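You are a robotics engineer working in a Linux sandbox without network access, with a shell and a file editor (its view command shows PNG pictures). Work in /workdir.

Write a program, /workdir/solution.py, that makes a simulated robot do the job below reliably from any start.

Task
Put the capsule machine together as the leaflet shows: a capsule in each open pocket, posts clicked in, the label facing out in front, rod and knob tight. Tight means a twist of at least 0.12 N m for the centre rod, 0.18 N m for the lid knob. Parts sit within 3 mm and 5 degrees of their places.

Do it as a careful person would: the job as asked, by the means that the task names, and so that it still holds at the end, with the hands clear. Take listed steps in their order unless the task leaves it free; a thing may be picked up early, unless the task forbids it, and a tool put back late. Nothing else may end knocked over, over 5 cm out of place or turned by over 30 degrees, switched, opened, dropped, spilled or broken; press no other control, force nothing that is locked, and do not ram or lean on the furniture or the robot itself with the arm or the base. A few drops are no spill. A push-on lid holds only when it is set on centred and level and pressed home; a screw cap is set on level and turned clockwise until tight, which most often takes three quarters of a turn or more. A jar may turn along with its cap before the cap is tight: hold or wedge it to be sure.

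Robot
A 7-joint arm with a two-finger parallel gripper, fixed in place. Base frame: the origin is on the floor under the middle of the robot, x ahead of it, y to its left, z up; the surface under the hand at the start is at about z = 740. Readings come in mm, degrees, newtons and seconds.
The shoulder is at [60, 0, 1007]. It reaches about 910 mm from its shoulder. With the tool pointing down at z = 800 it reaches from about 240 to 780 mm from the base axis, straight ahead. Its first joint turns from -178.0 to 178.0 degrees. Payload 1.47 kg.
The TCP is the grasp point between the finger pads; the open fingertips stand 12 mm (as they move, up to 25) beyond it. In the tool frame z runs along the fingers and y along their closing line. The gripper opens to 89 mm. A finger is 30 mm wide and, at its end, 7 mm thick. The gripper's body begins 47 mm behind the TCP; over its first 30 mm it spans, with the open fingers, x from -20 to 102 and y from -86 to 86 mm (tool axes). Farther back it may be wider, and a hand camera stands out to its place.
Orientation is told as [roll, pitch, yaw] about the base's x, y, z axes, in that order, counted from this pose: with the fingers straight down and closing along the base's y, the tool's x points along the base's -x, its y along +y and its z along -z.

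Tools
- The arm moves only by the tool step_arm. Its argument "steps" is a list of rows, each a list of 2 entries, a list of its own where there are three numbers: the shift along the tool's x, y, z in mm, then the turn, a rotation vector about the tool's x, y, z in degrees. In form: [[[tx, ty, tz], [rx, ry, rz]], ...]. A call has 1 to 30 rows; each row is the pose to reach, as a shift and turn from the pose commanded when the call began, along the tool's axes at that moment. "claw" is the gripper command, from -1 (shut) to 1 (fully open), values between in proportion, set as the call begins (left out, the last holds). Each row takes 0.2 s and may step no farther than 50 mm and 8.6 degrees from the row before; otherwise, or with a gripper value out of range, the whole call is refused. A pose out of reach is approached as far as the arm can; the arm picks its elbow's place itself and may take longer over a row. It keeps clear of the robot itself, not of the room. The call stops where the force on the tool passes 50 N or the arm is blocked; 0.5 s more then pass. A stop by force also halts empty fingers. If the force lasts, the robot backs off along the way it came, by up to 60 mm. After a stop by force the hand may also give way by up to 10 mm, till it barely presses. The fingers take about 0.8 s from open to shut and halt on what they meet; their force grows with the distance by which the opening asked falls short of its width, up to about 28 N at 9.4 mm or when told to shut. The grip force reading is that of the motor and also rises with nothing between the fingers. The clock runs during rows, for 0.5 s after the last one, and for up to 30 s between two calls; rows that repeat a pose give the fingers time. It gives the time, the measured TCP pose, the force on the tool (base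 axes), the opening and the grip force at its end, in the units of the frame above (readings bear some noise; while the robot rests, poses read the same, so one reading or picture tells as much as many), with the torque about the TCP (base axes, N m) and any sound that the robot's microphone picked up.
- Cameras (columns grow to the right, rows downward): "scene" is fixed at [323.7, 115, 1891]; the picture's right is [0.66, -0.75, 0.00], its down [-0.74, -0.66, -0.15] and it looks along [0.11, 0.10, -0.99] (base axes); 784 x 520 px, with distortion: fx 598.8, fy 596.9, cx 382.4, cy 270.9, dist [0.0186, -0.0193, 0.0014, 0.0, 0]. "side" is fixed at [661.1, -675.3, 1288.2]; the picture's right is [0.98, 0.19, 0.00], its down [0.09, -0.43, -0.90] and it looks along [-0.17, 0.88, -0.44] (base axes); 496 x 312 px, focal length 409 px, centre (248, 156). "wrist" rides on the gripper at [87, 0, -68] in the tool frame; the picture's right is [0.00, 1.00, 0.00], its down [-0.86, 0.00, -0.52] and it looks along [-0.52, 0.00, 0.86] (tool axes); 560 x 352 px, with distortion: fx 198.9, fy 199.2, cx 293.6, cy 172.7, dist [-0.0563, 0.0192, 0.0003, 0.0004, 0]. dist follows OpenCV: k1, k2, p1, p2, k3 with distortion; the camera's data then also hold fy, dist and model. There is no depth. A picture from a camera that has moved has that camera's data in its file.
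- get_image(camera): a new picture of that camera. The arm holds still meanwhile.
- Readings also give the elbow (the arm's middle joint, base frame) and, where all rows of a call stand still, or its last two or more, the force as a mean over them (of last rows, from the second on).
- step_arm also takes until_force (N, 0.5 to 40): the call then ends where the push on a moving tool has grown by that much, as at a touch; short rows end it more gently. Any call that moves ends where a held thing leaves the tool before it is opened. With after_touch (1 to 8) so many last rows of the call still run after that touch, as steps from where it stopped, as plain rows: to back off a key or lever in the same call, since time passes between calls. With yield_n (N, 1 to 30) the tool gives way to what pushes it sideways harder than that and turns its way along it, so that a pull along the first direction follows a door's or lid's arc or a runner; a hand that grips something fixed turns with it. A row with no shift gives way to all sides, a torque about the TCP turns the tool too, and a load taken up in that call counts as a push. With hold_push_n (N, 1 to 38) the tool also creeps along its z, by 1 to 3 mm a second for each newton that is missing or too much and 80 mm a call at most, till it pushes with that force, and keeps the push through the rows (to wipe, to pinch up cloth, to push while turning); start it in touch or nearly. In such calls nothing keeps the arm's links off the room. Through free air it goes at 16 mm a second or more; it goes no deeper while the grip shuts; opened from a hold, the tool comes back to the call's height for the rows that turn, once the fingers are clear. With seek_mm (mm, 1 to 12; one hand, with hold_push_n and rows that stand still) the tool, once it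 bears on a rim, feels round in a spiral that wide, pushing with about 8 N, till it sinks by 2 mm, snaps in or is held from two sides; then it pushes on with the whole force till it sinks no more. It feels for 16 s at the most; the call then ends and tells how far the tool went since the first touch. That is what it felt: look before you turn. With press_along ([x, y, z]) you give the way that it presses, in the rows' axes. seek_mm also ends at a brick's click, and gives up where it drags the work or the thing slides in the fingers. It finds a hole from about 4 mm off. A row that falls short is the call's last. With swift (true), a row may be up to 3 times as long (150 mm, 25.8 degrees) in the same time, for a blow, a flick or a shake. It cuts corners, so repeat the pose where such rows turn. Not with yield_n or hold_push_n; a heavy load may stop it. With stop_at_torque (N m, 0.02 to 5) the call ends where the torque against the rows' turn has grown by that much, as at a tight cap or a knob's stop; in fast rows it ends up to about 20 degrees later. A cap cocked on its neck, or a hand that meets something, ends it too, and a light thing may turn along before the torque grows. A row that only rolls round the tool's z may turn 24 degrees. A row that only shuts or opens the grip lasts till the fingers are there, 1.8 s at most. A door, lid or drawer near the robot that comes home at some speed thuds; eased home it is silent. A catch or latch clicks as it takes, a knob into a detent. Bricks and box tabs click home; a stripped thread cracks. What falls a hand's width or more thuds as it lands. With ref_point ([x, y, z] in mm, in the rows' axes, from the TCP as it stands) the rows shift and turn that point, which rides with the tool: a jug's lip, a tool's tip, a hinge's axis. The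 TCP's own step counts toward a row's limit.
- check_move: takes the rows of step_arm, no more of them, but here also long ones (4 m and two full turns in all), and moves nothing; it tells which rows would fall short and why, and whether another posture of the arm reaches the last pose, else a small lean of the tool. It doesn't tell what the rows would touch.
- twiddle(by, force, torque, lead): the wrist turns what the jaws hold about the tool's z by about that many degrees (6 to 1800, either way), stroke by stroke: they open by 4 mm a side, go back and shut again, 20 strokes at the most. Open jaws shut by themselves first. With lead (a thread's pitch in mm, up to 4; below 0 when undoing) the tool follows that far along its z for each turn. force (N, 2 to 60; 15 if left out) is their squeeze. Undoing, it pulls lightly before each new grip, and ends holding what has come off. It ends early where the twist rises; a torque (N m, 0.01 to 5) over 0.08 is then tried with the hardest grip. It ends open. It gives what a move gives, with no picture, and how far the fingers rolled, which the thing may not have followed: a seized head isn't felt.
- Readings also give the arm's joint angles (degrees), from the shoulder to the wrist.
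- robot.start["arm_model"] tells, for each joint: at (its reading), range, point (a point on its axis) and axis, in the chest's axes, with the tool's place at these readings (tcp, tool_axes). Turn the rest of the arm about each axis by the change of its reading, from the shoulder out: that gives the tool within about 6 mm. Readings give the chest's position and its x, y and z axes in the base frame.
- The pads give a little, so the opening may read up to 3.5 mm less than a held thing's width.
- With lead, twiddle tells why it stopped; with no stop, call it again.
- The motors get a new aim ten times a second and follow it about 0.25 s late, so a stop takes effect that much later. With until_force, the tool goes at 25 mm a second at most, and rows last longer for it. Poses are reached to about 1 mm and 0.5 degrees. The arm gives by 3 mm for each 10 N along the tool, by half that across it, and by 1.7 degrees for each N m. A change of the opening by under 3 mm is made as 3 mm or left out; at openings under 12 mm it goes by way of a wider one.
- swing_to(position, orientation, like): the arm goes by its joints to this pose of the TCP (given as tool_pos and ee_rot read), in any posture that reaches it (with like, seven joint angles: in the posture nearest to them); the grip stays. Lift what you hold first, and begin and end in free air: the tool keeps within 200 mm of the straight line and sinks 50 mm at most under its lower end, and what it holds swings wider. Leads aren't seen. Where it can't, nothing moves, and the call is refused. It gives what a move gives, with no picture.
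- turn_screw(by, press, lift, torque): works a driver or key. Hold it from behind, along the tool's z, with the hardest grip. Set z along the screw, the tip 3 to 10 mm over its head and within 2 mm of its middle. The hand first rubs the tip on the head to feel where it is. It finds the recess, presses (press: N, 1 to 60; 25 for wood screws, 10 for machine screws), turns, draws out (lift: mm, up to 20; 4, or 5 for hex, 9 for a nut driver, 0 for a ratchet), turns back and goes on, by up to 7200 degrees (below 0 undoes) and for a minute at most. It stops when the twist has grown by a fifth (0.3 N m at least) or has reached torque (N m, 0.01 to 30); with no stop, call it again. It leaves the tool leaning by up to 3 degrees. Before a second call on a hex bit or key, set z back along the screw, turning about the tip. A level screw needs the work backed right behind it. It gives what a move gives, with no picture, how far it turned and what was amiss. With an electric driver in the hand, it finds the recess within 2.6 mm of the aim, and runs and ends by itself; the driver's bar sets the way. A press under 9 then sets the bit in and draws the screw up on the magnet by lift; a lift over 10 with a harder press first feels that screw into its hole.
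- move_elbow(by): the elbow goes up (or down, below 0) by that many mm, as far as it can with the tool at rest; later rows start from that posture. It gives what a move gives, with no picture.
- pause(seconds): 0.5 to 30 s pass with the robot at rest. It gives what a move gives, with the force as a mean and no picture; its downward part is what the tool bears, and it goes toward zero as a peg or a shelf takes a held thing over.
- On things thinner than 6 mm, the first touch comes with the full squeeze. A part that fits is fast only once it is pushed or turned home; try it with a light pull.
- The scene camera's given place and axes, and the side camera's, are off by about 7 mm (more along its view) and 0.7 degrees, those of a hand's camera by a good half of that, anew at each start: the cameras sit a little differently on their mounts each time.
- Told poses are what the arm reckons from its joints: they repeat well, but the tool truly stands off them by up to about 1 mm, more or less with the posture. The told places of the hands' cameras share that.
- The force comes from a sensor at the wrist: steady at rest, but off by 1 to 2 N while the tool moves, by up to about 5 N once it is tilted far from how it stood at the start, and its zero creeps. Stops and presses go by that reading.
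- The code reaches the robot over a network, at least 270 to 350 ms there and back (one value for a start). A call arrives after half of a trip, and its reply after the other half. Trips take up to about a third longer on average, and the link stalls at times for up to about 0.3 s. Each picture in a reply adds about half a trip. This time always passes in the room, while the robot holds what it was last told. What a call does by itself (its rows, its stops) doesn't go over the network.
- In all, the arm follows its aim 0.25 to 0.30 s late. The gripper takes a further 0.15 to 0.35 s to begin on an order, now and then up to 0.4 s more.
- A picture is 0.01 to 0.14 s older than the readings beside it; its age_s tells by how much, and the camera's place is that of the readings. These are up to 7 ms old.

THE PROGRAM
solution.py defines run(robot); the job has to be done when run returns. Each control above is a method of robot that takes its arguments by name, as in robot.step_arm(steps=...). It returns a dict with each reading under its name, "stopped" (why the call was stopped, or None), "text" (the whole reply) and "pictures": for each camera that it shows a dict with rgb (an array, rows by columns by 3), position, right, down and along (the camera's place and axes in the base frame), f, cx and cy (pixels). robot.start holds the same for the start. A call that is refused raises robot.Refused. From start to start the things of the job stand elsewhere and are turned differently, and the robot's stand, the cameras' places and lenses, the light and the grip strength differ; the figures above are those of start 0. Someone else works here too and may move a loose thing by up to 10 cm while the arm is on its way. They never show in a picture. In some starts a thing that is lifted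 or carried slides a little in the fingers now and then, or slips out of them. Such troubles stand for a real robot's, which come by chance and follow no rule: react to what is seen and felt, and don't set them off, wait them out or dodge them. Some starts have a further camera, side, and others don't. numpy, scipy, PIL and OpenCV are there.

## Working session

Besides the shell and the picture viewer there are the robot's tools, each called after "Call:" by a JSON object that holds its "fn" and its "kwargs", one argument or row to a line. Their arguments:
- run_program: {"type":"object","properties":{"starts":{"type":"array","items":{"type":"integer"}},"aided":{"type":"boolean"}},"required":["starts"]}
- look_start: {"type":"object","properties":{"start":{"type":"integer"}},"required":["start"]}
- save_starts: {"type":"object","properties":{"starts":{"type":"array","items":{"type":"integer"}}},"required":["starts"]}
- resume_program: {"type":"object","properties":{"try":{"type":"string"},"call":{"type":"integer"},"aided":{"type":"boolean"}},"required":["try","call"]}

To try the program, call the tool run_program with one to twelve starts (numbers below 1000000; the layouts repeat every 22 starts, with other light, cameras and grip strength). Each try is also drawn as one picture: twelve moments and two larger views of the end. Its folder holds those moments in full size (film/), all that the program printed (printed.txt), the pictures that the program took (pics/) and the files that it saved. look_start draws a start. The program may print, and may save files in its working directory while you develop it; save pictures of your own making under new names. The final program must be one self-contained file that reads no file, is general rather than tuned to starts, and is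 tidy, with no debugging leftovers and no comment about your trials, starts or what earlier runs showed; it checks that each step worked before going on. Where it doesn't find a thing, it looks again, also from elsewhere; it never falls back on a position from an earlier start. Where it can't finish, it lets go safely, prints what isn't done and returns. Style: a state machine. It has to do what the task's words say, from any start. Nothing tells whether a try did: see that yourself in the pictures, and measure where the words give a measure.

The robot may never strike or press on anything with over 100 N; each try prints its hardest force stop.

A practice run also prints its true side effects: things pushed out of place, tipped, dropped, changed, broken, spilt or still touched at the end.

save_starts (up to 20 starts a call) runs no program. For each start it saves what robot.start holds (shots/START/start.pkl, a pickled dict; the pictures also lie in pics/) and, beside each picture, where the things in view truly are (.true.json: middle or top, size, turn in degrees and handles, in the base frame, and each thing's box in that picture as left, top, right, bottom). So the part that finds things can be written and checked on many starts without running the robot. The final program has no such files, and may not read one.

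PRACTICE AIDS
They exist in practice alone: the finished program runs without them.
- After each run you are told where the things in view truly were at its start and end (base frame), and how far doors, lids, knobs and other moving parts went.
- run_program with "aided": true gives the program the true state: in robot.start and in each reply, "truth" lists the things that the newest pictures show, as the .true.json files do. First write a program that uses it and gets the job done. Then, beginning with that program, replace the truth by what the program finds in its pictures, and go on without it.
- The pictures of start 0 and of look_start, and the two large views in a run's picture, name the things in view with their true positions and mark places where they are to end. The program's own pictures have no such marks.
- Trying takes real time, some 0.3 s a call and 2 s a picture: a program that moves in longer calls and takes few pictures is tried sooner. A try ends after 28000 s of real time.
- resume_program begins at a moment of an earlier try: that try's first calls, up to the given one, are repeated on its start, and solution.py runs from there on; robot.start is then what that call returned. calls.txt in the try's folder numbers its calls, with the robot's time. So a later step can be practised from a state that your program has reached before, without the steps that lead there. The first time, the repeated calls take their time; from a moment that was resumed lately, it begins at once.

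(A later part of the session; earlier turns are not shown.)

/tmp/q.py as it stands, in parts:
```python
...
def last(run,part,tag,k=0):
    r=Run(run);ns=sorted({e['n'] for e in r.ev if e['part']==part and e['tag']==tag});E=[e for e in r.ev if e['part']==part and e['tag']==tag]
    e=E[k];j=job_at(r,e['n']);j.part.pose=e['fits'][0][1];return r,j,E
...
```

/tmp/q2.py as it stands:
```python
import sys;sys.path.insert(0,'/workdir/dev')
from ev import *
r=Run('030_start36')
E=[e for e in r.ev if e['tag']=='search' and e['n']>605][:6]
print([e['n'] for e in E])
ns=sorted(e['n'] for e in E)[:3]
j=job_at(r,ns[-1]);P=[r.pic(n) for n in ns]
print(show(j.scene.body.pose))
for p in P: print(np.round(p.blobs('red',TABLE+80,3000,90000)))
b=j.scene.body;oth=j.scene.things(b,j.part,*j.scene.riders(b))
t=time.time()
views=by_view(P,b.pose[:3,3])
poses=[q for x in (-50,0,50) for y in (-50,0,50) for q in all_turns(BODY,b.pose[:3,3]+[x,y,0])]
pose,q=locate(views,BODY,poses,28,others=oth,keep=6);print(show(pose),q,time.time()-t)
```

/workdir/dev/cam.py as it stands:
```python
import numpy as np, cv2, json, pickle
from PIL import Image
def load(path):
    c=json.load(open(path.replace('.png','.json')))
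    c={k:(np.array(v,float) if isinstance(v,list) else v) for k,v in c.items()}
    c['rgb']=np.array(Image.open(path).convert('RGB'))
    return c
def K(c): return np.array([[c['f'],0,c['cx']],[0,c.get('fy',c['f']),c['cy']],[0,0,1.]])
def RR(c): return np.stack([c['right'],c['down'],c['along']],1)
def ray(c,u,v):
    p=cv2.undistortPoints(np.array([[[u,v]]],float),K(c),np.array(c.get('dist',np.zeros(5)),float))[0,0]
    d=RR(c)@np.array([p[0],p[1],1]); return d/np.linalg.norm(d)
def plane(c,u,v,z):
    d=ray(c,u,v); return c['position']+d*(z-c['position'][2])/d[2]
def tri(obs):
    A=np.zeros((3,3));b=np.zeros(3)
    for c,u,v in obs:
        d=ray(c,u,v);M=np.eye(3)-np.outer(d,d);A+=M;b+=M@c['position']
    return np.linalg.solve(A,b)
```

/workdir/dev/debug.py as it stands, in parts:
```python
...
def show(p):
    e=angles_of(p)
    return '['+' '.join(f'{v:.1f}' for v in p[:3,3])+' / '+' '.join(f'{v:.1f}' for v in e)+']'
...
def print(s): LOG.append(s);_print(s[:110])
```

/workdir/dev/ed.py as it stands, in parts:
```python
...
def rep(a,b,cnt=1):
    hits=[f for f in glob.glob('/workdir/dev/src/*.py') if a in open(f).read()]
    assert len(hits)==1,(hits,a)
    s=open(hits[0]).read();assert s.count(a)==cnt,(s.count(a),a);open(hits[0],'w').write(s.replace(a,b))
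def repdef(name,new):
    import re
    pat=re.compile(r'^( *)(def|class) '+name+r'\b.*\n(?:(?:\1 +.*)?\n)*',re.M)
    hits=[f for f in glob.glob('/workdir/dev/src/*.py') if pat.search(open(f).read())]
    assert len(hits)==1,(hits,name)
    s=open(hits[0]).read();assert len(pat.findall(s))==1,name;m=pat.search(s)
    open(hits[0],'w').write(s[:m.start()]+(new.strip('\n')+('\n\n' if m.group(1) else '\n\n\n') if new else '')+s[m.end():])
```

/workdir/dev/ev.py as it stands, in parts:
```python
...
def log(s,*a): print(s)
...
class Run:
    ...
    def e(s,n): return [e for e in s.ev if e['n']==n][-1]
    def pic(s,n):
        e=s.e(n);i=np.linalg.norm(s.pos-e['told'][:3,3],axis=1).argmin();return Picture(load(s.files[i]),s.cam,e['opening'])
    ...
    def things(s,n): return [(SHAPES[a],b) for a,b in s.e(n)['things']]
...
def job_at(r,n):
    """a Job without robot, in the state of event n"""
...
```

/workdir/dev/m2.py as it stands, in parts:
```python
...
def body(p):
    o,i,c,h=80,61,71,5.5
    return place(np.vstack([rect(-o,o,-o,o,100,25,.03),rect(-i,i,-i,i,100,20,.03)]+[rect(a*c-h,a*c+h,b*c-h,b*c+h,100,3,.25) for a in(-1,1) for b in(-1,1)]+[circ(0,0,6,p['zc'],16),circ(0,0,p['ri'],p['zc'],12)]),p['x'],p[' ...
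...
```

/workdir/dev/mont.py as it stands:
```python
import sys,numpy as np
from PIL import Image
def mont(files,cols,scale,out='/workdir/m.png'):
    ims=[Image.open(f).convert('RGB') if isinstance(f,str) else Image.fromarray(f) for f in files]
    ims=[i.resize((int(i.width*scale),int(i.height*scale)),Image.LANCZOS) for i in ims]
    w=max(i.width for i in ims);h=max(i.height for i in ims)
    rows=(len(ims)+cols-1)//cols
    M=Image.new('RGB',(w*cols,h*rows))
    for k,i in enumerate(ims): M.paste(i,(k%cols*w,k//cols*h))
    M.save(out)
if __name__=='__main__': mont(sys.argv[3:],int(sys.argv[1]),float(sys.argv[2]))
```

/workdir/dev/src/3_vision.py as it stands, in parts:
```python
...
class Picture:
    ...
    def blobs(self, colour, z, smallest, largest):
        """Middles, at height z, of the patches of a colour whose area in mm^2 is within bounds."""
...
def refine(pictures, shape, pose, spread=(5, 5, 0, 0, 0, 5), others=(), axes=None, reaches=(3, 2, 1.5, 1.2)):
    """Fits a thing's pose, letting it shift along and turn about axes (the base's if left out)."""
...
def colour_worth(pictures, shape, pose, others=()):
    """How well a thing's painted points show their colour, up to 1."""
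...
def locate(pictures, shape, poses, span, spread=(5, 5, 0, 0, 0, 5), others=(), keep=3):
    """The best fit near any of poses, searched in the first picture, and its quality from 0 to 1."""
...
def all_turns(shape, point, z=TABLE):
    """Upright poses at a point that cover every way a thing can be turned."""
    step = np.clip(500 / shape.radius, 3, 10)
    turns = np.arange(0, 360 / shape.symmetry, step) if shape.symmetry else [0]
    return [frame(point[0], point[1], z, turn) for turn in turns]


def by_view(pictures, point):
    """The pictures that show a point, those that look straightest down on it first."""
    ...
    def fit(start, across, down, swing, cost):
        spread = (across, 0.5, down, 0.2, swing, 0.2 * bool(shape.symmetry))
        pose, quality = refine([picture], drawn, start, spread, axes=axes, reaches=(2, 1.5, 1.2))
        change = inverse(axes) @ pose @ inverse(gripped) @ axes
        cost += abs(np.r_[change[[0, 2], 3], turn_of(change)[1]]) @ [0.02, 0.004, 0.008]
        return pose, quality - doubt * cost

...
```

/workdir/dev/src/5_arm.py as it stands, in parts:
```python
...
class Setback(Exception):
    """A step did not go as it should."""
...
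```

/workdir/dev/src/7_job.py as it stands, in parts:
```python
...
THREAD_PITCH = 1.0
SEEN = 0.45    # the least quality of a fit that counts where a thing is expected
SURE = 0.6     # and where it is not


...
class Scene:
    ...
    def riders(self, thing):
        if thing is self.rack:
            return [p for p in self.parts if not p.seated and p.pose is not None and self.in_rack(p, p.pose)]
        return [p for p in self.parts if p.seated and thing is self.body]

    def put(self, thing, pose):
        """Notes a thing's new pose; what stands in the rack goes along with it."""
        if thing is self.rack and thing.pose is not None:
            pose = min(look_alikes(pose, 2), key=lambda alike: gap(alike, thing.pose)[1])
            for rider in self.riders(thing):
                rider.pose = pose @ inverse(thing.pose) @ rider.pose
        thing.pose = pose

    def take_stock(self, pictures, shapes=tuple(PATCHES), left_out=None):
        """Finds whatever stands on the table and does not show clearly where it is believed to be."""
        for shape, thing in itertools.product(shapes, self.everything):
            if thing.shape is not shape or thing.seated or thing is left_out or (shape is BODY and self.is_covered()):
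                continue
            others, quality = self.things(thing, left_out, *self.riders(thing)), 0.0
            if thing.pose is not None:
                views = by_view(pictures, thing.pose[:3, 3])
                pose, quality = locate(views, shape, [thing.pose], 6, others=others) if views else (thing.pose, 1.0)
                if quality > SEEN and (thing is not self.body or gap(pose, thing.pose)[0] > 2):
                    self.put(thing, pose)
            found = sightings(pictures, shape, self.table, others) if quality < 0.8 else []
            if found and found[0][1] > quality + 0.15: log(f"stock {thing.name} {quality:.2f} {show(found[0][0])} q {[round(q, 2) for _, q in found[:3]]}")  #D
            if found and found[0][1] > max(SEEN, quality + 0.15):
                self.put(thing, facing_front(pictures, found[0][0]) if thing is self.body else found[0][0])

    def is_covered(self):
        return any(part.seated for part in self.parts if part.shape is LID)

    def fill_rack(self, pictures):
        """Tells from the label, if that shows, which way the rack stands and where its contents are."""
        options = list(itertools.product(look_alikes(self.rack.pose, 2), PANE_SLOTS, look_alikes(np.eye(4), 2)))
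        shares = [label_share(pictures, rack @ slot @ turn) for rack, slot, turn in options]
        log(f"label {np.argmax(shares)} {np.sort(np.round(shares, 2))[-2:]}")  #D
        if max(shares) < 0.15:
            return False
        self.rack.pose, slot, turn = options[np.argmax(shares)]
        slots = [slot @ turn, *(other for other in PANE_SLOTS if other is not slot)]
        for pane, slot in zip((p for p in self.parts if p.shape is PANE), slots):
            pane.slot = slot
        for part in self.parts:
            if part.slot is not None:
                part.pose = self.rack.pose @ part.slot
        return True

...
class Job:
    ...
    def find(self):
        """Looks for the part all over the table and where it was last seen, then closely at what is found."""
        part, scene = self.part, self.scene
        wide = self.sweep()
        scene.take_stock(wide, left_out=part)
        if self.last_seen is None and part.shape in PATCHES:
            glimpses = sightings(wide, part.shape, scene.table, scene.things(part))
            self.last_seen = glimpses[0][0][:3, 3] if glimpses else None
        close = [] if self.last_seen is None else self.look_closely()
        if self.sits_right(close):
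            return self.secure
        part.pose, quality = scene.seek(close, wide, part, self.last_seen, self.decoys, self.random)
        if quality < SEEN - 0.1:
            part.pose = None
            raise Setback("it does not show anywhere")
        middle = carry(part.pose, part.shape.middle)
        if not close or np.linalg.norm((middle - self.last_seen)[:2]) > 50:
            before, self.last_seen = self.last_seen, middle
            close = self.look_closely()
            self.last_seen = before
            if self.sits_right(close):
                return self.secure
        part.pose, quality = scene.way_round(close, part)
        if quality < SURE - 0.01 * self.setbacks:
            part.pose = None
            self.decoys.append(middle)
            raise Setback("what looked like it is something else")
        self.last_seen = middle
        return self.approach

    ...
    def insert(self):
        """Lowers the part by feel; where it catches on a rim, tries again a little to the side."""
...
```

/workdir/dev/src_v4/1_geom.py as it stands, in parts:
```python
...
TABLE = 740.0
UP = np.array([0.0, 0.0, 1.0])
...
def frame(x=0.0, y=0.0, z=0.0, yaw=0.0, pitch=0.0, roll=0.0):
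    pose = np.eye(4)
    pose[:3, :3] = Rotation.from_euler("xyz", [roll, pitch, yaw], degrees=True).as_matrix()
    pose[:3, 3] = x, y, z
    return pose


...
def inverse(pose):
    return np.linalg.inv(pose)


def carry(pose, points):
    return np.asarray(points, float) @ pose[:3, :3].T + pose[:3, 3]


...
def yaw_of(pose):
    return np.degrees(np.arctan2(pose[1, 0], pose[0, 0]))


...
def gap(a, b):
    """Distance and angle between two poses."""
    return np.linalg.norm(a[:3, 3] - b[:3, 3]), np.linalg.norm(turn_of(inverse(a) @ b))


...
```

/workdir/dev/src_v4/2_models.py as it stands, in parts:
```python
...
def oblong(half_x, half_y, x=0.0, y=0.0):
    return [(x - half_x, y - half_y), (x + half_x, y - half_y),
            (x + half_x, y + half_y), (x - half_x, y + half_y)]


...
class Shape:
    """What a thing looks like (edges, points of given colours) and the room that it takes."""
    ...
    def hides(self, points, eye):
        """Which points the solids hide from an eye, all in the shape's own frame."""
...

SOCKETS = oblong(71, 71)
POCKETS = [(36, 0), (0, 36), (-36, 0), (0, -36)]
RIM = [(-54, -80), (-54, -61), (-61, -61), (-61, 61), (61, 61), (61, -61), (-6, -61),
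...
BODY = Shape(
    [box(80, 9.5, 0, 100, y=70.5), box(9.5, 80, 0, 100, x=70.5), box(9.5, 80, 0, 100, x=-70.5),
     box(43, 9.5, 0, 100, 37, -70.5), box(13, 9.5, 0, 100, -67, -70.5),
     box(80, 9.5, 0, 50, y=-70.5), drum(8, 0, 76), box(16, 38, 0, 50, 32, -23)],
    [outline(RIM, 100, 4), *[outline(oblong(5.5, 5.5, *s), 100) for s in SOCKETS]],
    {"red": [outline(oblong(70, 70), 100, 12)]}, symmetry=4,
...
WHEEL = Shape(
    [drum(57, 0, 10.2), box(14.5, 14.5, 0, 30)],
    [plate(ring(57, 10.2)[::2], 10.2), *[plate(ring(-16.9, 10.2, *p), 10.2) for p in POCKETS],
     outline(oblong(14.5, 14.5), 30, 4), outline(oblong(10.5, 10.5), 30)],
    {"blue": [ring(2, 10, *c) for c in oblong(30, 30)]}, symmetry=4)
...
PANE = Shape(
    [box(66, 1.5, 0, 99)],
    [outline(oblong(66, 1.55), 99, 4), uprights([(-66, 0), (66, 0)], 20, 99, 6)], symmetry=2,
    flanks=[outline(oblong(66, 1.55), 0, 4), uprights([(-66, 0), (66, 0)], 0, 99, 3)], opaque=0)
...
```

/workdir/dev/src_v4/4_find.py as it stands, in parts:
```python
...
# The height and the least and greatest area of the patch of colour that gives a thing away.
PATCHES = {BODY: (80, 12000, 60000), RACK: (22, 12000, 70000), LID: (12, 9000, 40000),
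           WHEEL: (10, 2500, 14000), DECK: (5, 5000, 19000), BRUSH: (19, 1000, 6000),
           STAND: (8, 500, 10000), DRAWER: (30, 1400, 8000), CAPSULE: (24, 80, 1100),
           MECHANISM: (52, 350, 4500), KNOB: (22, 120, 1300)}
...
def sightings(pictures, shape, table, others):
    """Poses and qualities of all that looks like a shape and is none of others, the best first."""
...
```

```bash
cd /workdir; cat dev/ov.py; cat dev/debug.py; python3 dev/ov.py 030_start36 2 1 0 0 560 352 614 616 622 624
```

```text
# ov.py run cols scale x0 y0 x1 y1 n...   (crop in original px)
import sys,glob,numpy as np
from PIL import Image
sys.path.insert(0,'/workdir/dev')
from mont import mont
x0,y0,x1,y1=[2*int(v) for v in sys.argv[4:8]]
def f(n):
    d=sys.argv[1]
    if ':' in n: s,n=n.split(':');d=f'{d}_start{s}'
    return glob.glob(f'/workdir/runs/{d}/o{int(n):03d}_*.jpg' if '_' in d else f'/workdir/runs/{d}_*/o{int(n):03d}_*.jpg')[0]
mont([np.array(Image.open(f(n)))[y0:y1,x0:x1] for n in sys.argv[8:]],int(sys.argv[2]),float(sys.argv[3])/2)


# ---- debug
import pickle,re,time,traceback,base64,zlib
SHAPES={k:v for k,v in list(globals().items()) if isinstance(v,Shape)}
NAME={id(v):k for k,v in SHAPES.items()}
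class Spy:
    def __init__(s,robot): s.r=robot; s.n=0; s.clock=0; s.start=robot.start; s.Refused=robot.Refused
    def __getattr__(s,k):
        def f(**kw):
            s.n+=1; r=getattr(s.r,k)(**kw); s.truth=r.get('truth'); s.clock=r.get('clock',s.clock)
            if k!='get_image':
                TRACE.append(f"{s.n} {k} { {a:(b if a!='steps' else (len(b),b[-1])) for a,b in kw.items() if a not in('like','position','orientation')} } -> t {r.get('clock')} {r.get('tool_pos')} {r.get('ee_rot')} F {r.get('ft_force')} M {r.get('moment')} w {r.get('gripper_width')} q {r.get('joint angles')} {extra(r)}")
                if 'heard' in r['text'] or (r['stopped'] and 'as was asked' not in r['stopped']): log('  ! '+k+' '+extra(r))
            return r
        return f
TRACE=[];SPY=None;EV=[]
def extra(r):
    skip=('clock','tool_pos','ee_rot','ft_force','moment','gripper_','joint angles','elbow','chest','joints allow')
    return ' | '.join(l for l in r['text'].split('\n') if not l.startswith(skip)).replace('the force on the tool changed by as much as was asked','TOUCH').replace("; the commanded pose now lies on the row's line, as far along as the tool got",'')
def show(p):
    e=angles_of(p)
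    return '['+' '.join(f'{v:.1f}' for v in p[:3,3])+' / '+' '.join(f'{v:.1f}' for v in e)+']'
def overlay(p,fits,k=2):
    im=cv2.resize(np.clip(p.rgb*125,0,255).astype(np.uint8),None,fx=k,fy=k,interpolation=cv2.INTER_CUBIC)
    for (sh,pose),c in zip(fits,itertools.cycle([(0,255,0),(0,255,255),(255,0,255)])):
        pts=visible_edges(p,sh,pose)[0];px=p.project(carry(pose,pts));px=px[p.lookup(p.clear,px)>0]
        for u,v in (px+.5)*k-.5: im[int(round(v)),int(round(u))]=c
    return im
def log(s,pictures=(),fits=()):
    LOG.append(f'{SPY.n}@{SPY.clock:.0f} {s}'.replace('np.float64','').replace('np.float32',''))
    for p in pictures:
        n=getattr(p,'n',0)
        cv2.imwrite(f'o{n:03d}_{s.split()[0]}.jpg',overlay(p,fits)[...,::-1],[1,93,cv2.IMWRITE_JPEG_SAMPLING_FACTOR,cv2.IMWRITE_JPEG_SAMPLING_FACTOR_444])
        EV.append(dict(n=n,tag=s.split()[0],part=JOB.part and JOB.part.name,told=p.told,opening=p.opening,mount=p.camera.mount,corr=p.camera.correction,fits=[(NAME.get(id(a)),b) for a,b in fits],things=[(NAME.get(id(a)),b) for a,b in JOB.scene.things(JOB.part)],held=getattr(JOB,'held',None),parts=[{k:v for k,v in vars(q).items() if k not in('shape','base')} for q in JOB.scene.everything],last_seen=JOB.last_seen,table=JOB.scene.table,truth=getattr(p,'truth',None),pinch=getattr(getattr(JOB,'grip',None),'pinch',None)))
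_pic=Arm.picture
def _p(s):
    p=_pic(s);p.n=SPY.n;p.truth=SPY.truth;return p
Arm.picture=_p
def checkpoint(job):
    sc=job.scene
    st=dict(parts=[{k:v for k,v in vars(p).items() if k not in('shape','base')} for p in sc.everything],table=sc.table,kin=vars(job.arm.kinematics),cam=vars(job.arm.camera),aim=job.arm.aim,reply={k:v for k,v in job.arm.reply.items() if k not in('pictures','truth')},n=SPY.n)
    pickle.dump(st,open(f'cp{SPY.n:03d}.pkl','wb'))
    if ONLY is not None: sc.parts.sort(key=lambda p: not any(o in p.name for o in ONLY))
    nxt=next((p for p in sc.parts if not p.done),None)
    if ONLY is not None and nxt and not any(o in nxt.name for o in ONLY): raise StopIteration
_fin=Job.finish
def _finish(s):
    if SKIP and s.part is not None and s.part.shape not in (DECK,WHEEL,ROD,LID):
        log('SKIPPED '+s.part.name);s.part.seated=False;return s.next_part
    return _fin(s)
Job.finish=_finish
def debug_run(robot):
    global SPY,JOB
    SPY=Spy(robot);t0=time.process_time()
    try:
        if RESUME:
            st=pickle.loads(zlib.decompress(base64.b64decode(RESUME)));SPY.n=st['n']
            SPY.start=SPY.get_image(camera='scene')
            def init(a,robot):
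                a.robot=robot;a.gripped=0.0;a.sounds='';a.kinematics=Kinematics.__new__(Kinematics);vars(a.kinematics).update(st['kin']);a.camera=Camera();vars(a.camera).update(st['cam']);a.take_note(robot.pause(seconds=0.5));a.aim=st['aim'] if gap(st['aim'],a.pose)[0]<2 else a.pose
            Arm.__init__=init
            JOB=Job(SPY);JOB.scene.table=st['table'] if 'table' in st else st['job']['table']
            for p in JOB.scene.everything:
                d=[d for d in st['parts'] if d['name']==p.name][0];vars(p).update({k:v for k,v in d.items() if k not in('place','symmetry')})
                if d.get('fitted'): p.seated=p.done=True
            JOB.survey=JOB.next_part
        else: JOB=Job(SPY)
        JOB.run()
    except StopIteration: pass
    except Exception: LOG.append(traceback.format_exc());_print(LOG[-1])
    print(f'END calls {SPY.n} clock {SPY.clock:.0f} cpu {time.process_time()-t0:.0f}')
    open('trace.txt','w').write('\n'.join(TRACE));open('log.txt','w').write('\n'.join(LOG));pickle.dump(EV,open('ev.pkl','wb'))
LOG=[];_print=print
def print(s): LOG.append(s);_print(s[:110])
```

View /workdir/m.png

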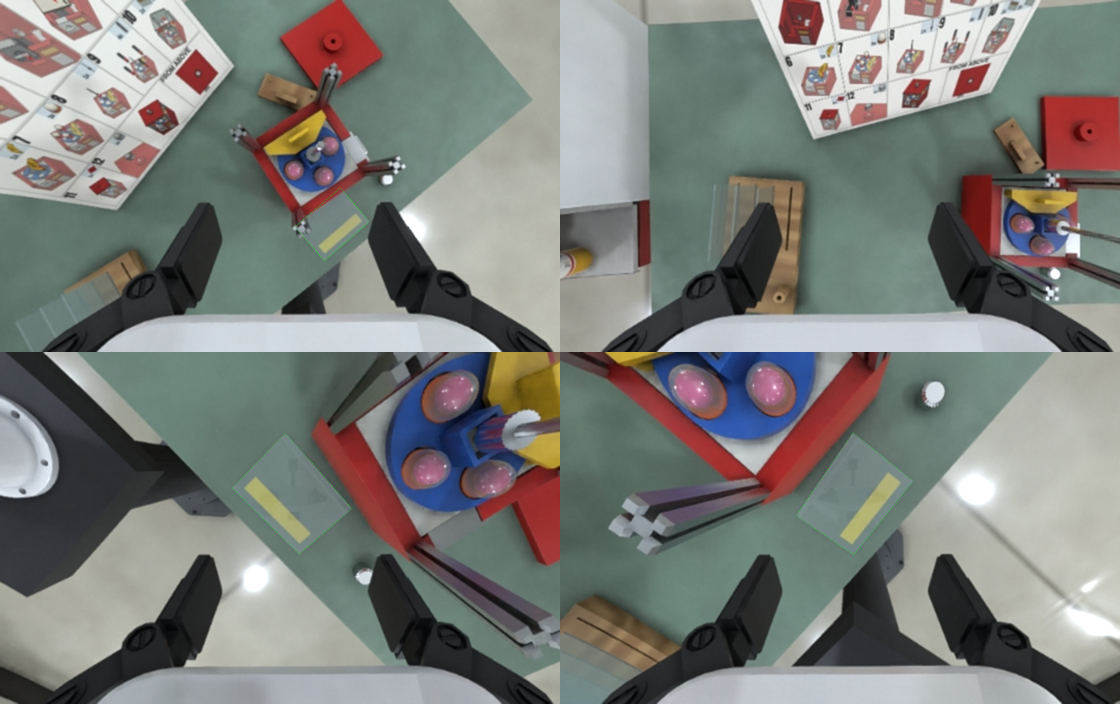

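```bash
cd /workdir; cat >> /tmp/q2.py <<'E'
for span,keep in((15,6),(30,3),(30,10)):
  pose,q=locate(views,BODY,all_turns(BODY,[442,-329]),span,others=oth,keep=keep);print(show(pose),q,refine(views,BODY,pose,others=oth)[1],colour_worth(views,BODY,pose,oth))
print([t for t in E[0]['truth'] if 'body' in str(t)[:80]])
print([[round(q,2),show(p)] for p,q in sightings(P,WHEEL,j.scene.table,oth)])
E
python3 /tmp/q2.py
```

```text
[622, 624, 628, 614, 616, 618]
[450.9 -233.4 740.0 / 0.0 0.0 -83.7]
[[ 582. -508.  820.]
 [ 698. -275.  820.]
 [ 442. -329.  820.]]
[[ 837.   67.  820.]
 [ 597. -458.  820.]
 [ 469. -258.  820.]]
[[401. 551. 820.]]
[439.9 -312.8 740.0 / 0.0 0.0 86.0] 0.21058917897327706 1.5013854503631592
[437.5 -338.4 740.0 / 0.0 0.0 -4.4] 0.5915717449770607 0.6384742951907131 0.8880952380952382
[437.9 -338.5 740.0 / 0.0 0.0 85.4] 0.560591678531878 0.6285240464344942 0.8880952380952382
[437.5 -338.4 740.0 / 0.0 0.0 -4.4] 0.5915717449770607 0.6384742951907131 0.8880952380952382
[{'name': 'machine body', 'centre': [438.0, -341.0, 790.0], 'size': [160.0, 165.0, 100.0], 'yaw': -5.0, 'tilt': 0, 'foot_top_z': [740.0, 840.0]}]
[[np.float64(0.29), '[415.4 -388.4 740.0 / 0.0 0.0 36.8]'], [np.float64(0.27), '[419.4 -324.8 740.0 / 0.0 0.0 46.1]']]
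```

```bash
cd /workdir; cat dev/ed.py; sed -i 's/PATCHES = {BODY: (80, 12000, 60000)/PATCHES = {BODY: (80, 4000, 60000)/' dev/src/4_find.py; cat > /tmp/q2.py <<'E'
import sys;sys.path.insert(0,'/workdir/dev')
from ev import *
for s in (36,39,55,60,62,78):
  r=Run(f'030_start{s}')
  E=[e for e in r.ev if e['tag']=='search']
  G=[E[i:i+6] for i in range(0,len(E),6)]
  for g in G[::max(1,len(G)//4)]:
    ns=sorted(e['n'] for e in g)[:3]
    j=job_at(r,ns[-1]);P=[r.pic(n) for n in ns];b=j.scene.body;oth=j.scene.things(b,j.part,*j.scene.riders(b))
    views=by_view(P,b.pose[:3,3])
    print(s,ns,j.part.name,len(views),round(locate(views,BODY,[b.pose],6,others=oth)[1],2),round(locate(views,BODY,[b.pose],6,others=j.scene.things(b,j.part))[1],2),[(round(q,2),show(p)) for p,q in sightings(P,BODY,j.scene.table,oth)[:2]])
E
python3 /tmp/q2.py | sed 's/np.float64//g'
```

```text
import glob
def rep(a,b,cnt=1):
    hits=[f for f in glob.glob('/workdir/dev/src/*.py') if a in open(f).read()]
    assert len(hits)==1,(hits,a)
    s=open(hits[0]).read();assert s.count(a)==cnt,(s.count(a),a);open(hits[0],'w').write(s.replace(a,b))
def repdef(name,new):
    import re
    pat=re.compile(r'^( *)(def|class) '+name+r'\b.*\n(?:(?:\1 +.*)?\n)*',re.M)
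    hits=[f for f in glob.glob('/workdir/dev/src/*.py') if pat.search(open(f).read())]
    assert len(hits)==1,(hits,name)
    s=open(hits[0]).read();assert len(pat.findall(s))==1,name;m=pat.search(s)
    open(hits[0],'w').write(s[:m.start()]+(new.strip('\n')+('\n\n' if m.group(1) else '\n\n\n') if new else '')+s[m.end():])
36 [190, 192, 194] centre rod 2 0.79 0.88 [((0.75), '[450.8 -233.5 740.0 / 0.0 0.0 6.3]'), ((0.19), '[581.3 -504.2 740.0 / 0.0 0.0 87.3]')]
36 [521, 523, 525] front pane 2 0.18 0.18 [((0.17), '[459.0 -233.7 740.0 / 0.0 0.0 27.1]'), ((0.16), '[571.3 -510.9 740.0 / 0.0 0.0 86.3]')]
36 [720, 722, 724] plain pane 1 3 0.07 0.06 [((0.14), '[435.3 -286.4 740.0 / 0.0 0.0 3.7]'), ((0.12), '[562.1 -501.9 740.0 / 0.0 0.0 86.3]')]
36 [1084, 1086, 1088] plain pane 2 2 0.02 0.01 [((0.36), '[362.6 -425.5 740.0 / 0.0 0.0 82.6]'), ((0.2), '[365.6 -397.7 740.0 / 0.0 0.0 83.7]')]
36 [1349, 1351, 1353] lid 3 0.02 0.02 [((0.29), '[355.4 -490.7 740.0 / 0.0 0.0 83.2]'), ((0.2), '[368.7 -385.1 740.0 / 0.0 0.0 82.4]')]
39 [278, 280, 282] post 2 2 0.8 0.88 [((0.77), '[493.6 -164.3 740.0 / 0.0 0.0 18.7]'), ((0.24), '[671.6 -416.6 740.0 / 0.0 0.0 21.7]')]
39 [336, 338, 340] post 2 2 0.74 0.84 [((0.74), '[493.8 -164.2 740.0 / 0.0 0.0 18.7]'), ((0.26), '[690.0 -434.6 740.0 / 0.0 0.0 22.8]')]
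39 [569, 571, 573] plain pane 2 3 0.43 0.6 [((0.44), '[493.9 -164.6 740.0 / 0.0 0.0 18.4]'), ((0.32), '[684.3 -448.2 740.0 / 0.0 0.0 22.7]')]
39 [754, 756, 758] plain pane 2 3 0.43 0.63 [((0.46), '[493.9 -164.6 740.0 / 0.0 0.0 18.4]'), ((0.33), '[684.0 -448.1 740.0 / 0.0 0.0 22.8]')]
39 [784, 786, 788] plain pane 2 2 0.63 0.88 [((0.59), '[493.9 -164.2 740.0 / 0.0 0.0 18.7]'), ((0.25), '[693.6 -419.6 740.0 / 0.0 0.0 22.7]')]
60 [34, 36, 38] coin mechanism 3 0.94 0.94 [((0.87), '[507.9 198.8 740.0 / 0.0 0.0 53.0]'), ((0.13), '[821.4 70.9 740.0 / 0.0 0.0 73.4]')]
60 [394, 396, 398] post 2 3 0.74 0.84 [((0.73), '[508.1 198.7 740.0 / 0.0 0.0 52.9]'), ((0.12), '[817.8 72.0 740.0 / 0.0 0.0 73.4]')]
60 [481, 483, 485] post 2 3 0.81 0.86 [((0.81), '[507.9 198.8 740.0 / 0.0 0.0 53.0]'), ((0.2), '[462.7 232.3 740.0 / 0.0 0.0 53.6]')]
60 [645, 647, 649] front pane 3 0.62 0.82 [((0.61), '[508.0 198.4 740.0 / 0.0 0.0 53.3]'), ((0.23), '[479.4 219.9 740.0 / 0.0 0.0 53.4]')]
62 [104, 106, 108] brush plate 3 0.85 0.86 [((0.81), '[565.3 349.5 740.0 / 0.0 0.0 51.5]'), ((0.28), '[854.3 112.9 740.0 / 0.0 0.0 48.6]')]
62 [356, 358, 360] post 2 3 0.67 0.83 [((0.27), '[580.5 337.0 740.0 / 0.0 0.0 51.3]'), ((0.2), '[540.9 368.9 740.0 / 0.0 0.0 50.6]')]
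62 [440, 442, 444] post 2 3 0.65 0.77 [((0.32), '[854.9 114.1 740.0 / 0.0 0.0 46.5]'), ((0.19), '[538.5 370.6 740.0 / 0.0 0.0 51.6]')]
62 [710, 712, 714] lid 3 0.35 0.44 [((0.37), '[855.1 113.8 740.0 / 0.0 0.0 46.4]'), ((0.17), '[800.2 161.9 740.0 / 0.0 0.0 45.7]')]
62 [775, 777, 779] lid 3 0.26 0.26 [((0.25), '[859.4 97.7 740.0 / 0.0 0.0 46.2]'), ((0.18), '[849.0 391.2 740.0 / 0.0 0.0 55.9]')]
78 [393, 395, 397] plain pane 1 3 0.6 0.82 [((0.32), '[490.6 277.2 740.0 / 0.0 0.0 43.9]'), ((0.21), '[525.6 239.8 740.0 / 0.0 0.0 41.6]')]
78 [427, 429, 431] plain pane 1 3 0.55 0.83 [((0.53), '[504.2 263.1 740.0 / 0.0 0.0 43.7]'), ((0.17), '[469.7 298.9 740.0 / 0.0 0.0 44.1]')]
78 [448, 450, 452] plain pane 1 3 0.54 0.83 [((0.53), '[503.9 263.4 740.0 / 0.0 0.0 43.6]'), ((0.24), '[521.3 244.7 740.0 / 0.0 0.0 47.6]')]
78 [475, 477, 479] plain pane 1 3 0.61 0.84 [((0.32), '[490.8 277.2 740.0 / 0.0 0.0 43.6]'), ((0.23), '[522.9 281.4 740.0 / 0.0 0.0 43.9]')]
78 [503, 505, 507] plain pane 1 3 0.56 0.84 [((0.54), '[504.3 263.2 740.0 / 0.0 0.0 43.4]'), ((0.17), '[469.9 299.0 740.0 / 0.0 0.0 43.9]')]
78 [631, 633, 635] lid knob 3 0.32 0.63 [((0.16), '[483.7 289.5 740.0 / 0.0 0.0 44.2]')]
```

```bash
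cd /workdir; grep -H -E "not where it was" runs/0{15,20,30}*/log.txt | cut -c6-100 | sort | uniq -c | head -40; for d in runs/030*; do echo $d; grep -v -E "^[0-9]+@" $d/log.txt | cut -c1-70 | sort | uniq -c | sort -rn | head -0; done | wc -l
```

```text
      1 015_start11/log.txt:post 1: it is not where it was seen
      1 015_start11/log.txt:post 4: it is not where it was seen
      2 015_start12/log.txt:lid knob: it is not where it was seen
      1 015_start12/log.txt:post 1: it is not where it was seen
      1 015_start12/log.txt:post 3: it is not where it was seen
      3 015_start15/log.txt:lid knob: it is not where it was seen
      1 015_start15/log.txt:plain pane 3: it is not where it was seen
      1 015_start15/log.txt:post 4: the machine is not where it was
      3 015_start8/log.txt:plain pane 3: it is not where it was seen
      1 020_start44/log.txt:post 4: it is not where it was seen
      1 020_start55/log.txt:plain pane 3: it is not where it was seen
      1 030_start36/log.txt:front pane: the machine is not where it was
      2 030_start36/log.txt:plain pane 1: the machine is not where it was
      1 030_start36/log.txt:plain pane 2: the machine is not where it was
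      1 030_start36/log.txt:plain pane 3: the rack is not where it was
      1 030_start41/log.txt:coin mechanism: it is not where it was seen
12
```

```bash
cd /workdir; cat > /tmp/q3.py <<'E'
import pickle,glob,numpy as np,json
for d in sorted(glob.glob('runs/0[123][05]_start*')):
    try: ev=pickle.load(open(d+'/ev.pkl','rb'))
    except: continue
    ev=[e for e in ev if e.get('truth')]
    if not ev: continue
    s=int(d.split('start')[1]);last={};out=[]
    for f in glob.glob(f'shots/{s}/pics/*scene*.true.json'):
        T=json.load(open(f));T=T['things'] if isinstance(T,dict) else T
        for t in T: last[t['name']]=np.array(t.get('centre',t.get('top')))
    for e in sorted(ev,key=lambda e:e['n']):
        names=[t['name'] for t in e['truth']]
        for t in e['truth']:
            if names.count(t['name'])>1 or any(k in t['name'] for k in('post','pane','capsule')) and 'wheel' not in t['name']: continue
            c=np.array(t['centre'])
            if t['name'] in last and np.linalg.norm(c-last[t['name']])>8 and abs(c[2]-last[t['name']][2])<3: out.append(f"{e['n']}({e['part']}) {t['name']} {(c-last[t['name']])[:2]}")
            last[t['name']]=c
    print(d[5:],out[:4])
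E
python3 /tmp/q3.py | cut -c1-250
```

```text
015_start11 []
015_start12 ['25(coin drawer) coin drawer [-55.  66.]']
015_start15 ['43(coin mechanism) coin mechanism [ 35. -50.]']
015_start18 []
015_start8 []
020_start36 []
020_start39 ['563(plain pane 3) coin drawer [1. 8.]', '563(plain pane 3) coin mechanism [ 0. 10.]']
020_start41 []
020_start42 []
020_start43 []
020_start44 []
020_start45 []
020_start46 []
020_start47 []
020_start48 []
020_start55 []
020_start57 []
030_start36 ['521(front pane) machine body [-19. -15.]', '521(front pane) coin drawer [-30. -21.]', '521(front pane) coin mechanism [-22. -43.]', '521(front pane) deck plate [-19. -14.]']
030_start39 []
030_start41 ['128(coin mechanism) coin mechanism [36. 50.]']
030_start42 []
030_start43 []
030_start44 []
030_start47 []
030_start55 []
030_start60 []
030_start62 ['104(brush plate) brush plate [-8. -5.]']
030_start71 []
030_start78 []
```

```bash
cd /workdir; cat > /tmp/e.py <<'E'
import sys;sys.path.insert(0,'/workdir/dev')
from ed import *
repdef('take_stock','''
    def take_stock(self, pictures, shapes=tuple(PATCHES), left_out=None):
        """Finds whatever stands on the table and does not show clearly where it is believed to be."""
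        for shape, thing in itertools.product(shapes, self.everything):
            if thing.shape is not shape or thing.seated or thing in (self.body, left_out):
                continue
            others, quality = self.things(thing, left_out, *self.riders(thing)), 0.0
            if thing.pose is not None:
                views = by_view(pictures, thing.pose[:3, 3])
                pose, quality = locate(views, shape, [thing.pose], 6, others=others) if views else (thing.pose, 1.0)
                if quality > SEEN:
                    self.put(thing, pose)
            found = sightings(pictures, shape, self.table, others) if quality < 0.8 else []
            if found and found[0][1] > quality + 0.15: log(f"stock {thing.name} {quality:.2f} {show(found[0][0])} q {[round(q, 2) for _, q in found[:3]]}")  #D
            if found and found[0][1] > max(SEEN, quality + 0.15):
                self.put(thing, found[0][0])

    def find_machine(self, pictures):
        """Whether the machine, as far as it is built, shows at or near its pose."""
        machine = merged([(BODY, np.zeros(3)), *((p.shape, p.seat[:3, 3]) for p in self.riders(self.body)
                                                 if p.shape is not PANE)])
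        before, others = self.body.pose, self.things(self.body, *self.riders(self.body))
        views = by_view(pictures, before[:3, 3])
        pose, quality = locate(views, machine, [before], 6, others=others) if views else (before, 1.0)
        if quality < SEEN:
            steps = range(-100, 101, 40)
            guesses = [before @ frame(x, y, 0, yaw) for x in steps for y in steps for yaw in range(-30, 31, 4)]
            pose, quality = max((pose, quality), locate(views, machine, guesses, 20, others=others, keep=6),
                                key=lambda fit: fit[1])
        log(f"machine q {quality:.2f} {show(inverse(before) @ pose)}")  #D
        if quality > SEEN - 0.1 and gap(pose, before)[0] > 2:
            self.body.pose = pose
        return quality > SEEN - 0.1
''')
rep('''SOCKETS = oblong(71, 71)
''','''def merged(pieces):
    """One shape, as seen from above, out of several that are given with their offsets."""
    whole = Shape(np.vstack([shape.opaque + np.r_[offset, np.zeros(4)] for shape, offset in pieces]),
                  [shape.edges + np.r_[offset, np.zeros(5)] for shape, offset in pieces])
    for shape, offset in pieces:
        for colour, points in shape.paints.items():
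            shown = (points + offset)[~whole.hides(points + offset, 2000 * UP)]
            if len(shown) > len(whole.paints.get(colour, ())):
                whole.paints[colour] = shown
    return whole


SOCKETS = oblong(71, 71)
''')
rep('''        scene.take_stock(wide, left_out=part)
''','''        if not scene.find_machine(wide):
            raise Setback("the machine does not show")
        scene.take_stock(wide, left_out=part)
''')
rep('PATCHES = {BODY: (80, 4000, 60000)','PATCHES = {BODY: (80, 12000, 60000)')
E
python3 /tmp/e.py; cat > /tmp/q2.py <<'E'
import sys;sys.path.insert(0,'/workdir/dev')
from ev import *
for s in (36,39,41,47,55,60,62,78):
  r=Run(f'030_start{s}')
  E=[e for e in r.ev if e['tag']=='search']
  G=[E[i:i+6] for i in range(0,len(E),6)]
  for g in G[::max(1,len(G)//3)]:
    ns=sorted(e['n'] for e in g)[:3]
    j=job_at(r,ns[-1]);P=[r.pic(n) for n in ns];t=time.time()
    print(s,ns[0],j.part.name,end=' ');j.scene.find_machine(P);T=[t for t in r.e(ns[0])['truth']+r.e(ns[1])['truth']+r.e(ns[2])['truth'] if t['name']=='machine body']
    print('     err',(carry(j.scene.body.pose,[0,-2.5,50])-T[0]['centre']).round(),round(time.time()-t,1))
E
python3 /tmp/q2.py | paste - -
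```

```text
36 190 centre rod machine q 0.81 [0.7 -0.2 0.0 / 0.0 0.0 0.4]	     err [-0. -1.  0.] 0.2
36 592 front pane machine q 0.35 [103.1 -24.6 0.0 / 0.0 0.0 -11.3]	     err [ 10. 107.   0.] 18.3
36 1053 plain pane 2 machine q 0.02 [28.3 -123.3 0.0 / 0.0 0.0 -29.6]	     err [ 86. 202.   0.] 21.7
39 278 post 2 machine q 0.85 [0.1 -1.3 0.0 / 0.0 0.0 0.1]	     err [0. 0. 0.] 0.2
39 535 plain pane 2 machine q 0.82 [-0.0 -0.5 0.0 / 0.0 0.0 -0.3]	     err [-0.  0.  0.] 0.2
39 754 plain pane 2 machine q 0.77 [0.1 -0.2 0.0 / 0.0 0.0 -0.3]	     err [-1. -0.  0.] 0.3
41 47 coin mechanism machine q 0.84 [-0.1 0.0 0.0 / 0.0 0.0 -0.1]	     err [-0. -0.  0.] 0.2
41 441 post 1 machine q 0.75 [0.9 -0.2 0.0 / 0.0 0.0 -0.1]	     err [-0.  0.  0.] 0.3
41 854 lid knob machine q 0.65 [0.1 -0.8 0.0 / 0.0 0.0 0.4]	     err [0. 1. 0.] 0.3
41 945 lid knob machine q 0.64 [-0.0 -0.6 0.0 / 0.0 0.0 0.2]	     err [0. 1. 0.] 0.3
47 525 lid knob machine q 0.68 [-0.1 -0.3 0.0 / 0.0 0.0 0.7]	     err [2. 0. 0.] 0.3
60 34 coin mechanism machine q 0.91 [-0.1 -0.2 0.0 / 0.0 0.0 -0.1]	     err [ 1. -1.  0.] 0.1
60 415 post 2 machine q 0.69 [0.6 -1.5 0.0 / 0.0 0.0 -0.5]	     err [0. 1. 0.] 0.3
60 525 post 2 machine q 0.69 [0.4 -1.5 0.0 / 0.0 0.0 -0.5]	     err [0. 1. 0.] 0.3
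60 726 front pane machine q 0.67 [-0.3 -0.2 0.0 / 0.0 0.0 -0.5]	     err [ 0. -0.  0.] 0.3
62 104 brush plate machine q 0.91 [0.0 -0.1 0.0 / 0.0 0.0 0.0]	     err [-0. -0.  0.] 0.2
62 391 post 2 machine q 0.76 [0.2 -0.7 0.0 / 0.0 0.0 -0.1]	     err [-0.  0.  0.] 0.3
62 697 lid machine q 0.44 [0.1 -1.5 0.0 / 0.0 0.0 0.6]	     err [0. 1. 0.] 20.3
62 788 lid machine q 0.54 [-0.0 -1.3 0.0 / 0.0 0.0 0.6]	     err [0. 1. 0.] 0.3
78 393 plain pane 1 machine q 0.72 [-0.3 0.1 0.0 / 0.0 0.0 -0.0]	     err [-0.  0.  0.] 0.3
78 448 plain pane 1 machine q 0.74 [-0.3 0.1 0.0 / 0.0 0.0 0.0]	     err [-0.  0.  0.] 0.3
78 503 plain pane 1 machine q 0.70 [-0.2 0.1 0.0 / 0.0 0.0 -0.0]	     err [-0.  0.  0.] 0.3
```

```bash
cd /workdir; cat > /tmp/e.py <<'E'
import sys;sys.path.insert(0,'/workdir/dev')
from ed import *
repdef('find_machine','''
    def find_machine(self, pictures):
        """Whether the machine, as far as it is built, shows at or near its pose."""
        riders = self.riders(self.body)
        machine = merged([(BODY, np.zeros(3)), *((p.shape, p.seat[:3, 3]) for p in riders if p.shape is not PANE)])
        before, others = self.body.pose, self.things(self.body, *riders)
        views = by_view(pictures, before[:3, 3])
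        fits = [locate(views, machine, [before], 6, others=others) if views else (before, 1.0)]
        for seed in (seed for view in views for seed in view.blobs("red", TABLE + 80, 3000, 90000)):
            if max(quality for _, quality in fits) < SEEN and np.linalg.norm(seed - before[:3, 3]) < 250:
                turns = [frame(*seed[:2], TABLE, yaw_of(before) + yaw) for yaw in range(-45, 46, 3)]
                fits.append(locate(views, machine, turns, 30, keep=6))
        pose, quality = max(fits, key=lambda fit: fit[1])
        log(f"machine q {quality:.2f} {show(inverse(before) @ pose)}")  #D
        if quality > GLIMPSED and gap(pose, before)[0] > 2:
            self.body.pose = pose
        return quality > GLIMPSED
''')
rep('''SEEN = 0.45    # the least quality of a fit that counts where a thing is expected
SURE = 0.6     # and where it is not
''','''GLIMPSED = 0.33    # the least quality of a fit that is worth a closer look
SEEN = 0.45        # that counts where a thing is expected
SURE = 0.6         # and where it is not
''')
rep('if quality < SEEN - 0.1:','if quality < GLIMPSED:')
E
python3 /tmp/e.py; sed -i 's/for s in (36,39,41,47,55,60,62,78)/for s in (36,62)/; s#len(G)//3#len(G)//8#' /tmp/q2.py; python3 /tmp/q2.py | paste - -
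```

```text
36 190 centre rod machine q 0.81 [0.7 -0.2 0.0 / 0.0 0.0 0.4]	     err [-0. -1.  0.] 0.2
36 235 centre rod machine q 0.81 [0.6 -0.2 0.0 / 0.0 0.0 0.4]	     err [-0. -1.  0.] 0.2
36 498 front pane machine q 0.78 [0.3 0.2 0.0 / 0.0 0.0 0.1]	     err [-1. -1.  0.] 0.3
36 570 front pane machine q 0.16 [109.5 1.2 0.0 / 0.0 0.0 32.8]	     err [ 10. 107.   0.] 7.4
36 637 front pane machine q 0.16 [108.0 1.1 0.0 / 0.0 0.0 30.1]	     err [ 10. 107.   0.] 7.3
36 751 plain pane 1 machine q 0.32 [103.3 -24.4 0.0 / 0.0 0.0 -11.3]	     err [ 10. 107.   0.] 3.3
36 826 plain pane 1 machine q 0.15 [160.6 -64.9 0.0 / 0.0 0.0 -6.0]	     err [ 24. 184.  -4.] 2.9
36 1084 plain pane 2 machine q 0.21 [174.2 -132.7 0.0 / 0.0 0.0 24.1]	     err [ 86. 202.   0.] 3.0
36 1161 plain pane 2 machine q 0.20 [175.7 -133.5 0.0 / 0.0 0.0 34.6]	     err [ 86. 202.   0.] 3.2
36 1235 plain pane 3 machine q 0.21 [179.0 -139.1 0.0 / 0.0 0.0 32.6]	     err [ 86. 202.   0.] 3.5
62 104 brush plate machine q 0.91 [0.0 -0.1 0.0 / 0.0 0.0 0.0]	     err [-0. -0.  0.] 0.2
62 307 post 2 machine q 0.75 [0.1 -0.8 0.0 / 0.0 0.0 0.0]	     err [-0.  0.  0.] 0.3
62 342 post 2 machine q 0.78 [0.2 -0.6 0.0 / 0.0 0.0 -0.1]	     err [-0.  0.  0.] 0.3
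62 373 post 2 machine q 0.76 [0.1 -0.8 0.0 / 0.0 0.0 -0.1]	     err [-0.  0.  0.] 0.3
62 405 post 2 machine q 0.73 [0.1 -0.9 0.0 / 0.0 0.0 -0.0]	     err [-0.  0.  0.] 0.3
62 440 post 2 machine q 0.77 [0.2 -0.8 0.0 / 0.0 0.0 -0.1]	     err [-0.  0.  0.] 0.3
62 671 lid machine q 0.53 [-0.0 -1.3 0.0 / 0.0 0.0 0.6]	     err [0. 1. 0.] 0.3
62 697 lid machine q 0.44 [0.1 -1.5 0.0 / 0.0 0.0 0.6]	     err [0. 1. 0.] 3.5
62 724 lid machine q 0.47 [-0.1 -1.5 0.0 / 0.0 0.0 0.6]	     err [0. 1. 0.] 0.3
62 749 lid machine q 0.53 [-0.2 -1.3 0.0 / 0.0 0.0 0.7]	     err [0. 1. 0.] 0.3
62 775 lid machine q 0.44 [0.1 -1.4 0.0 / 0.0 0.0 0.6]	     err [0. 1. 0.] 3.7
```

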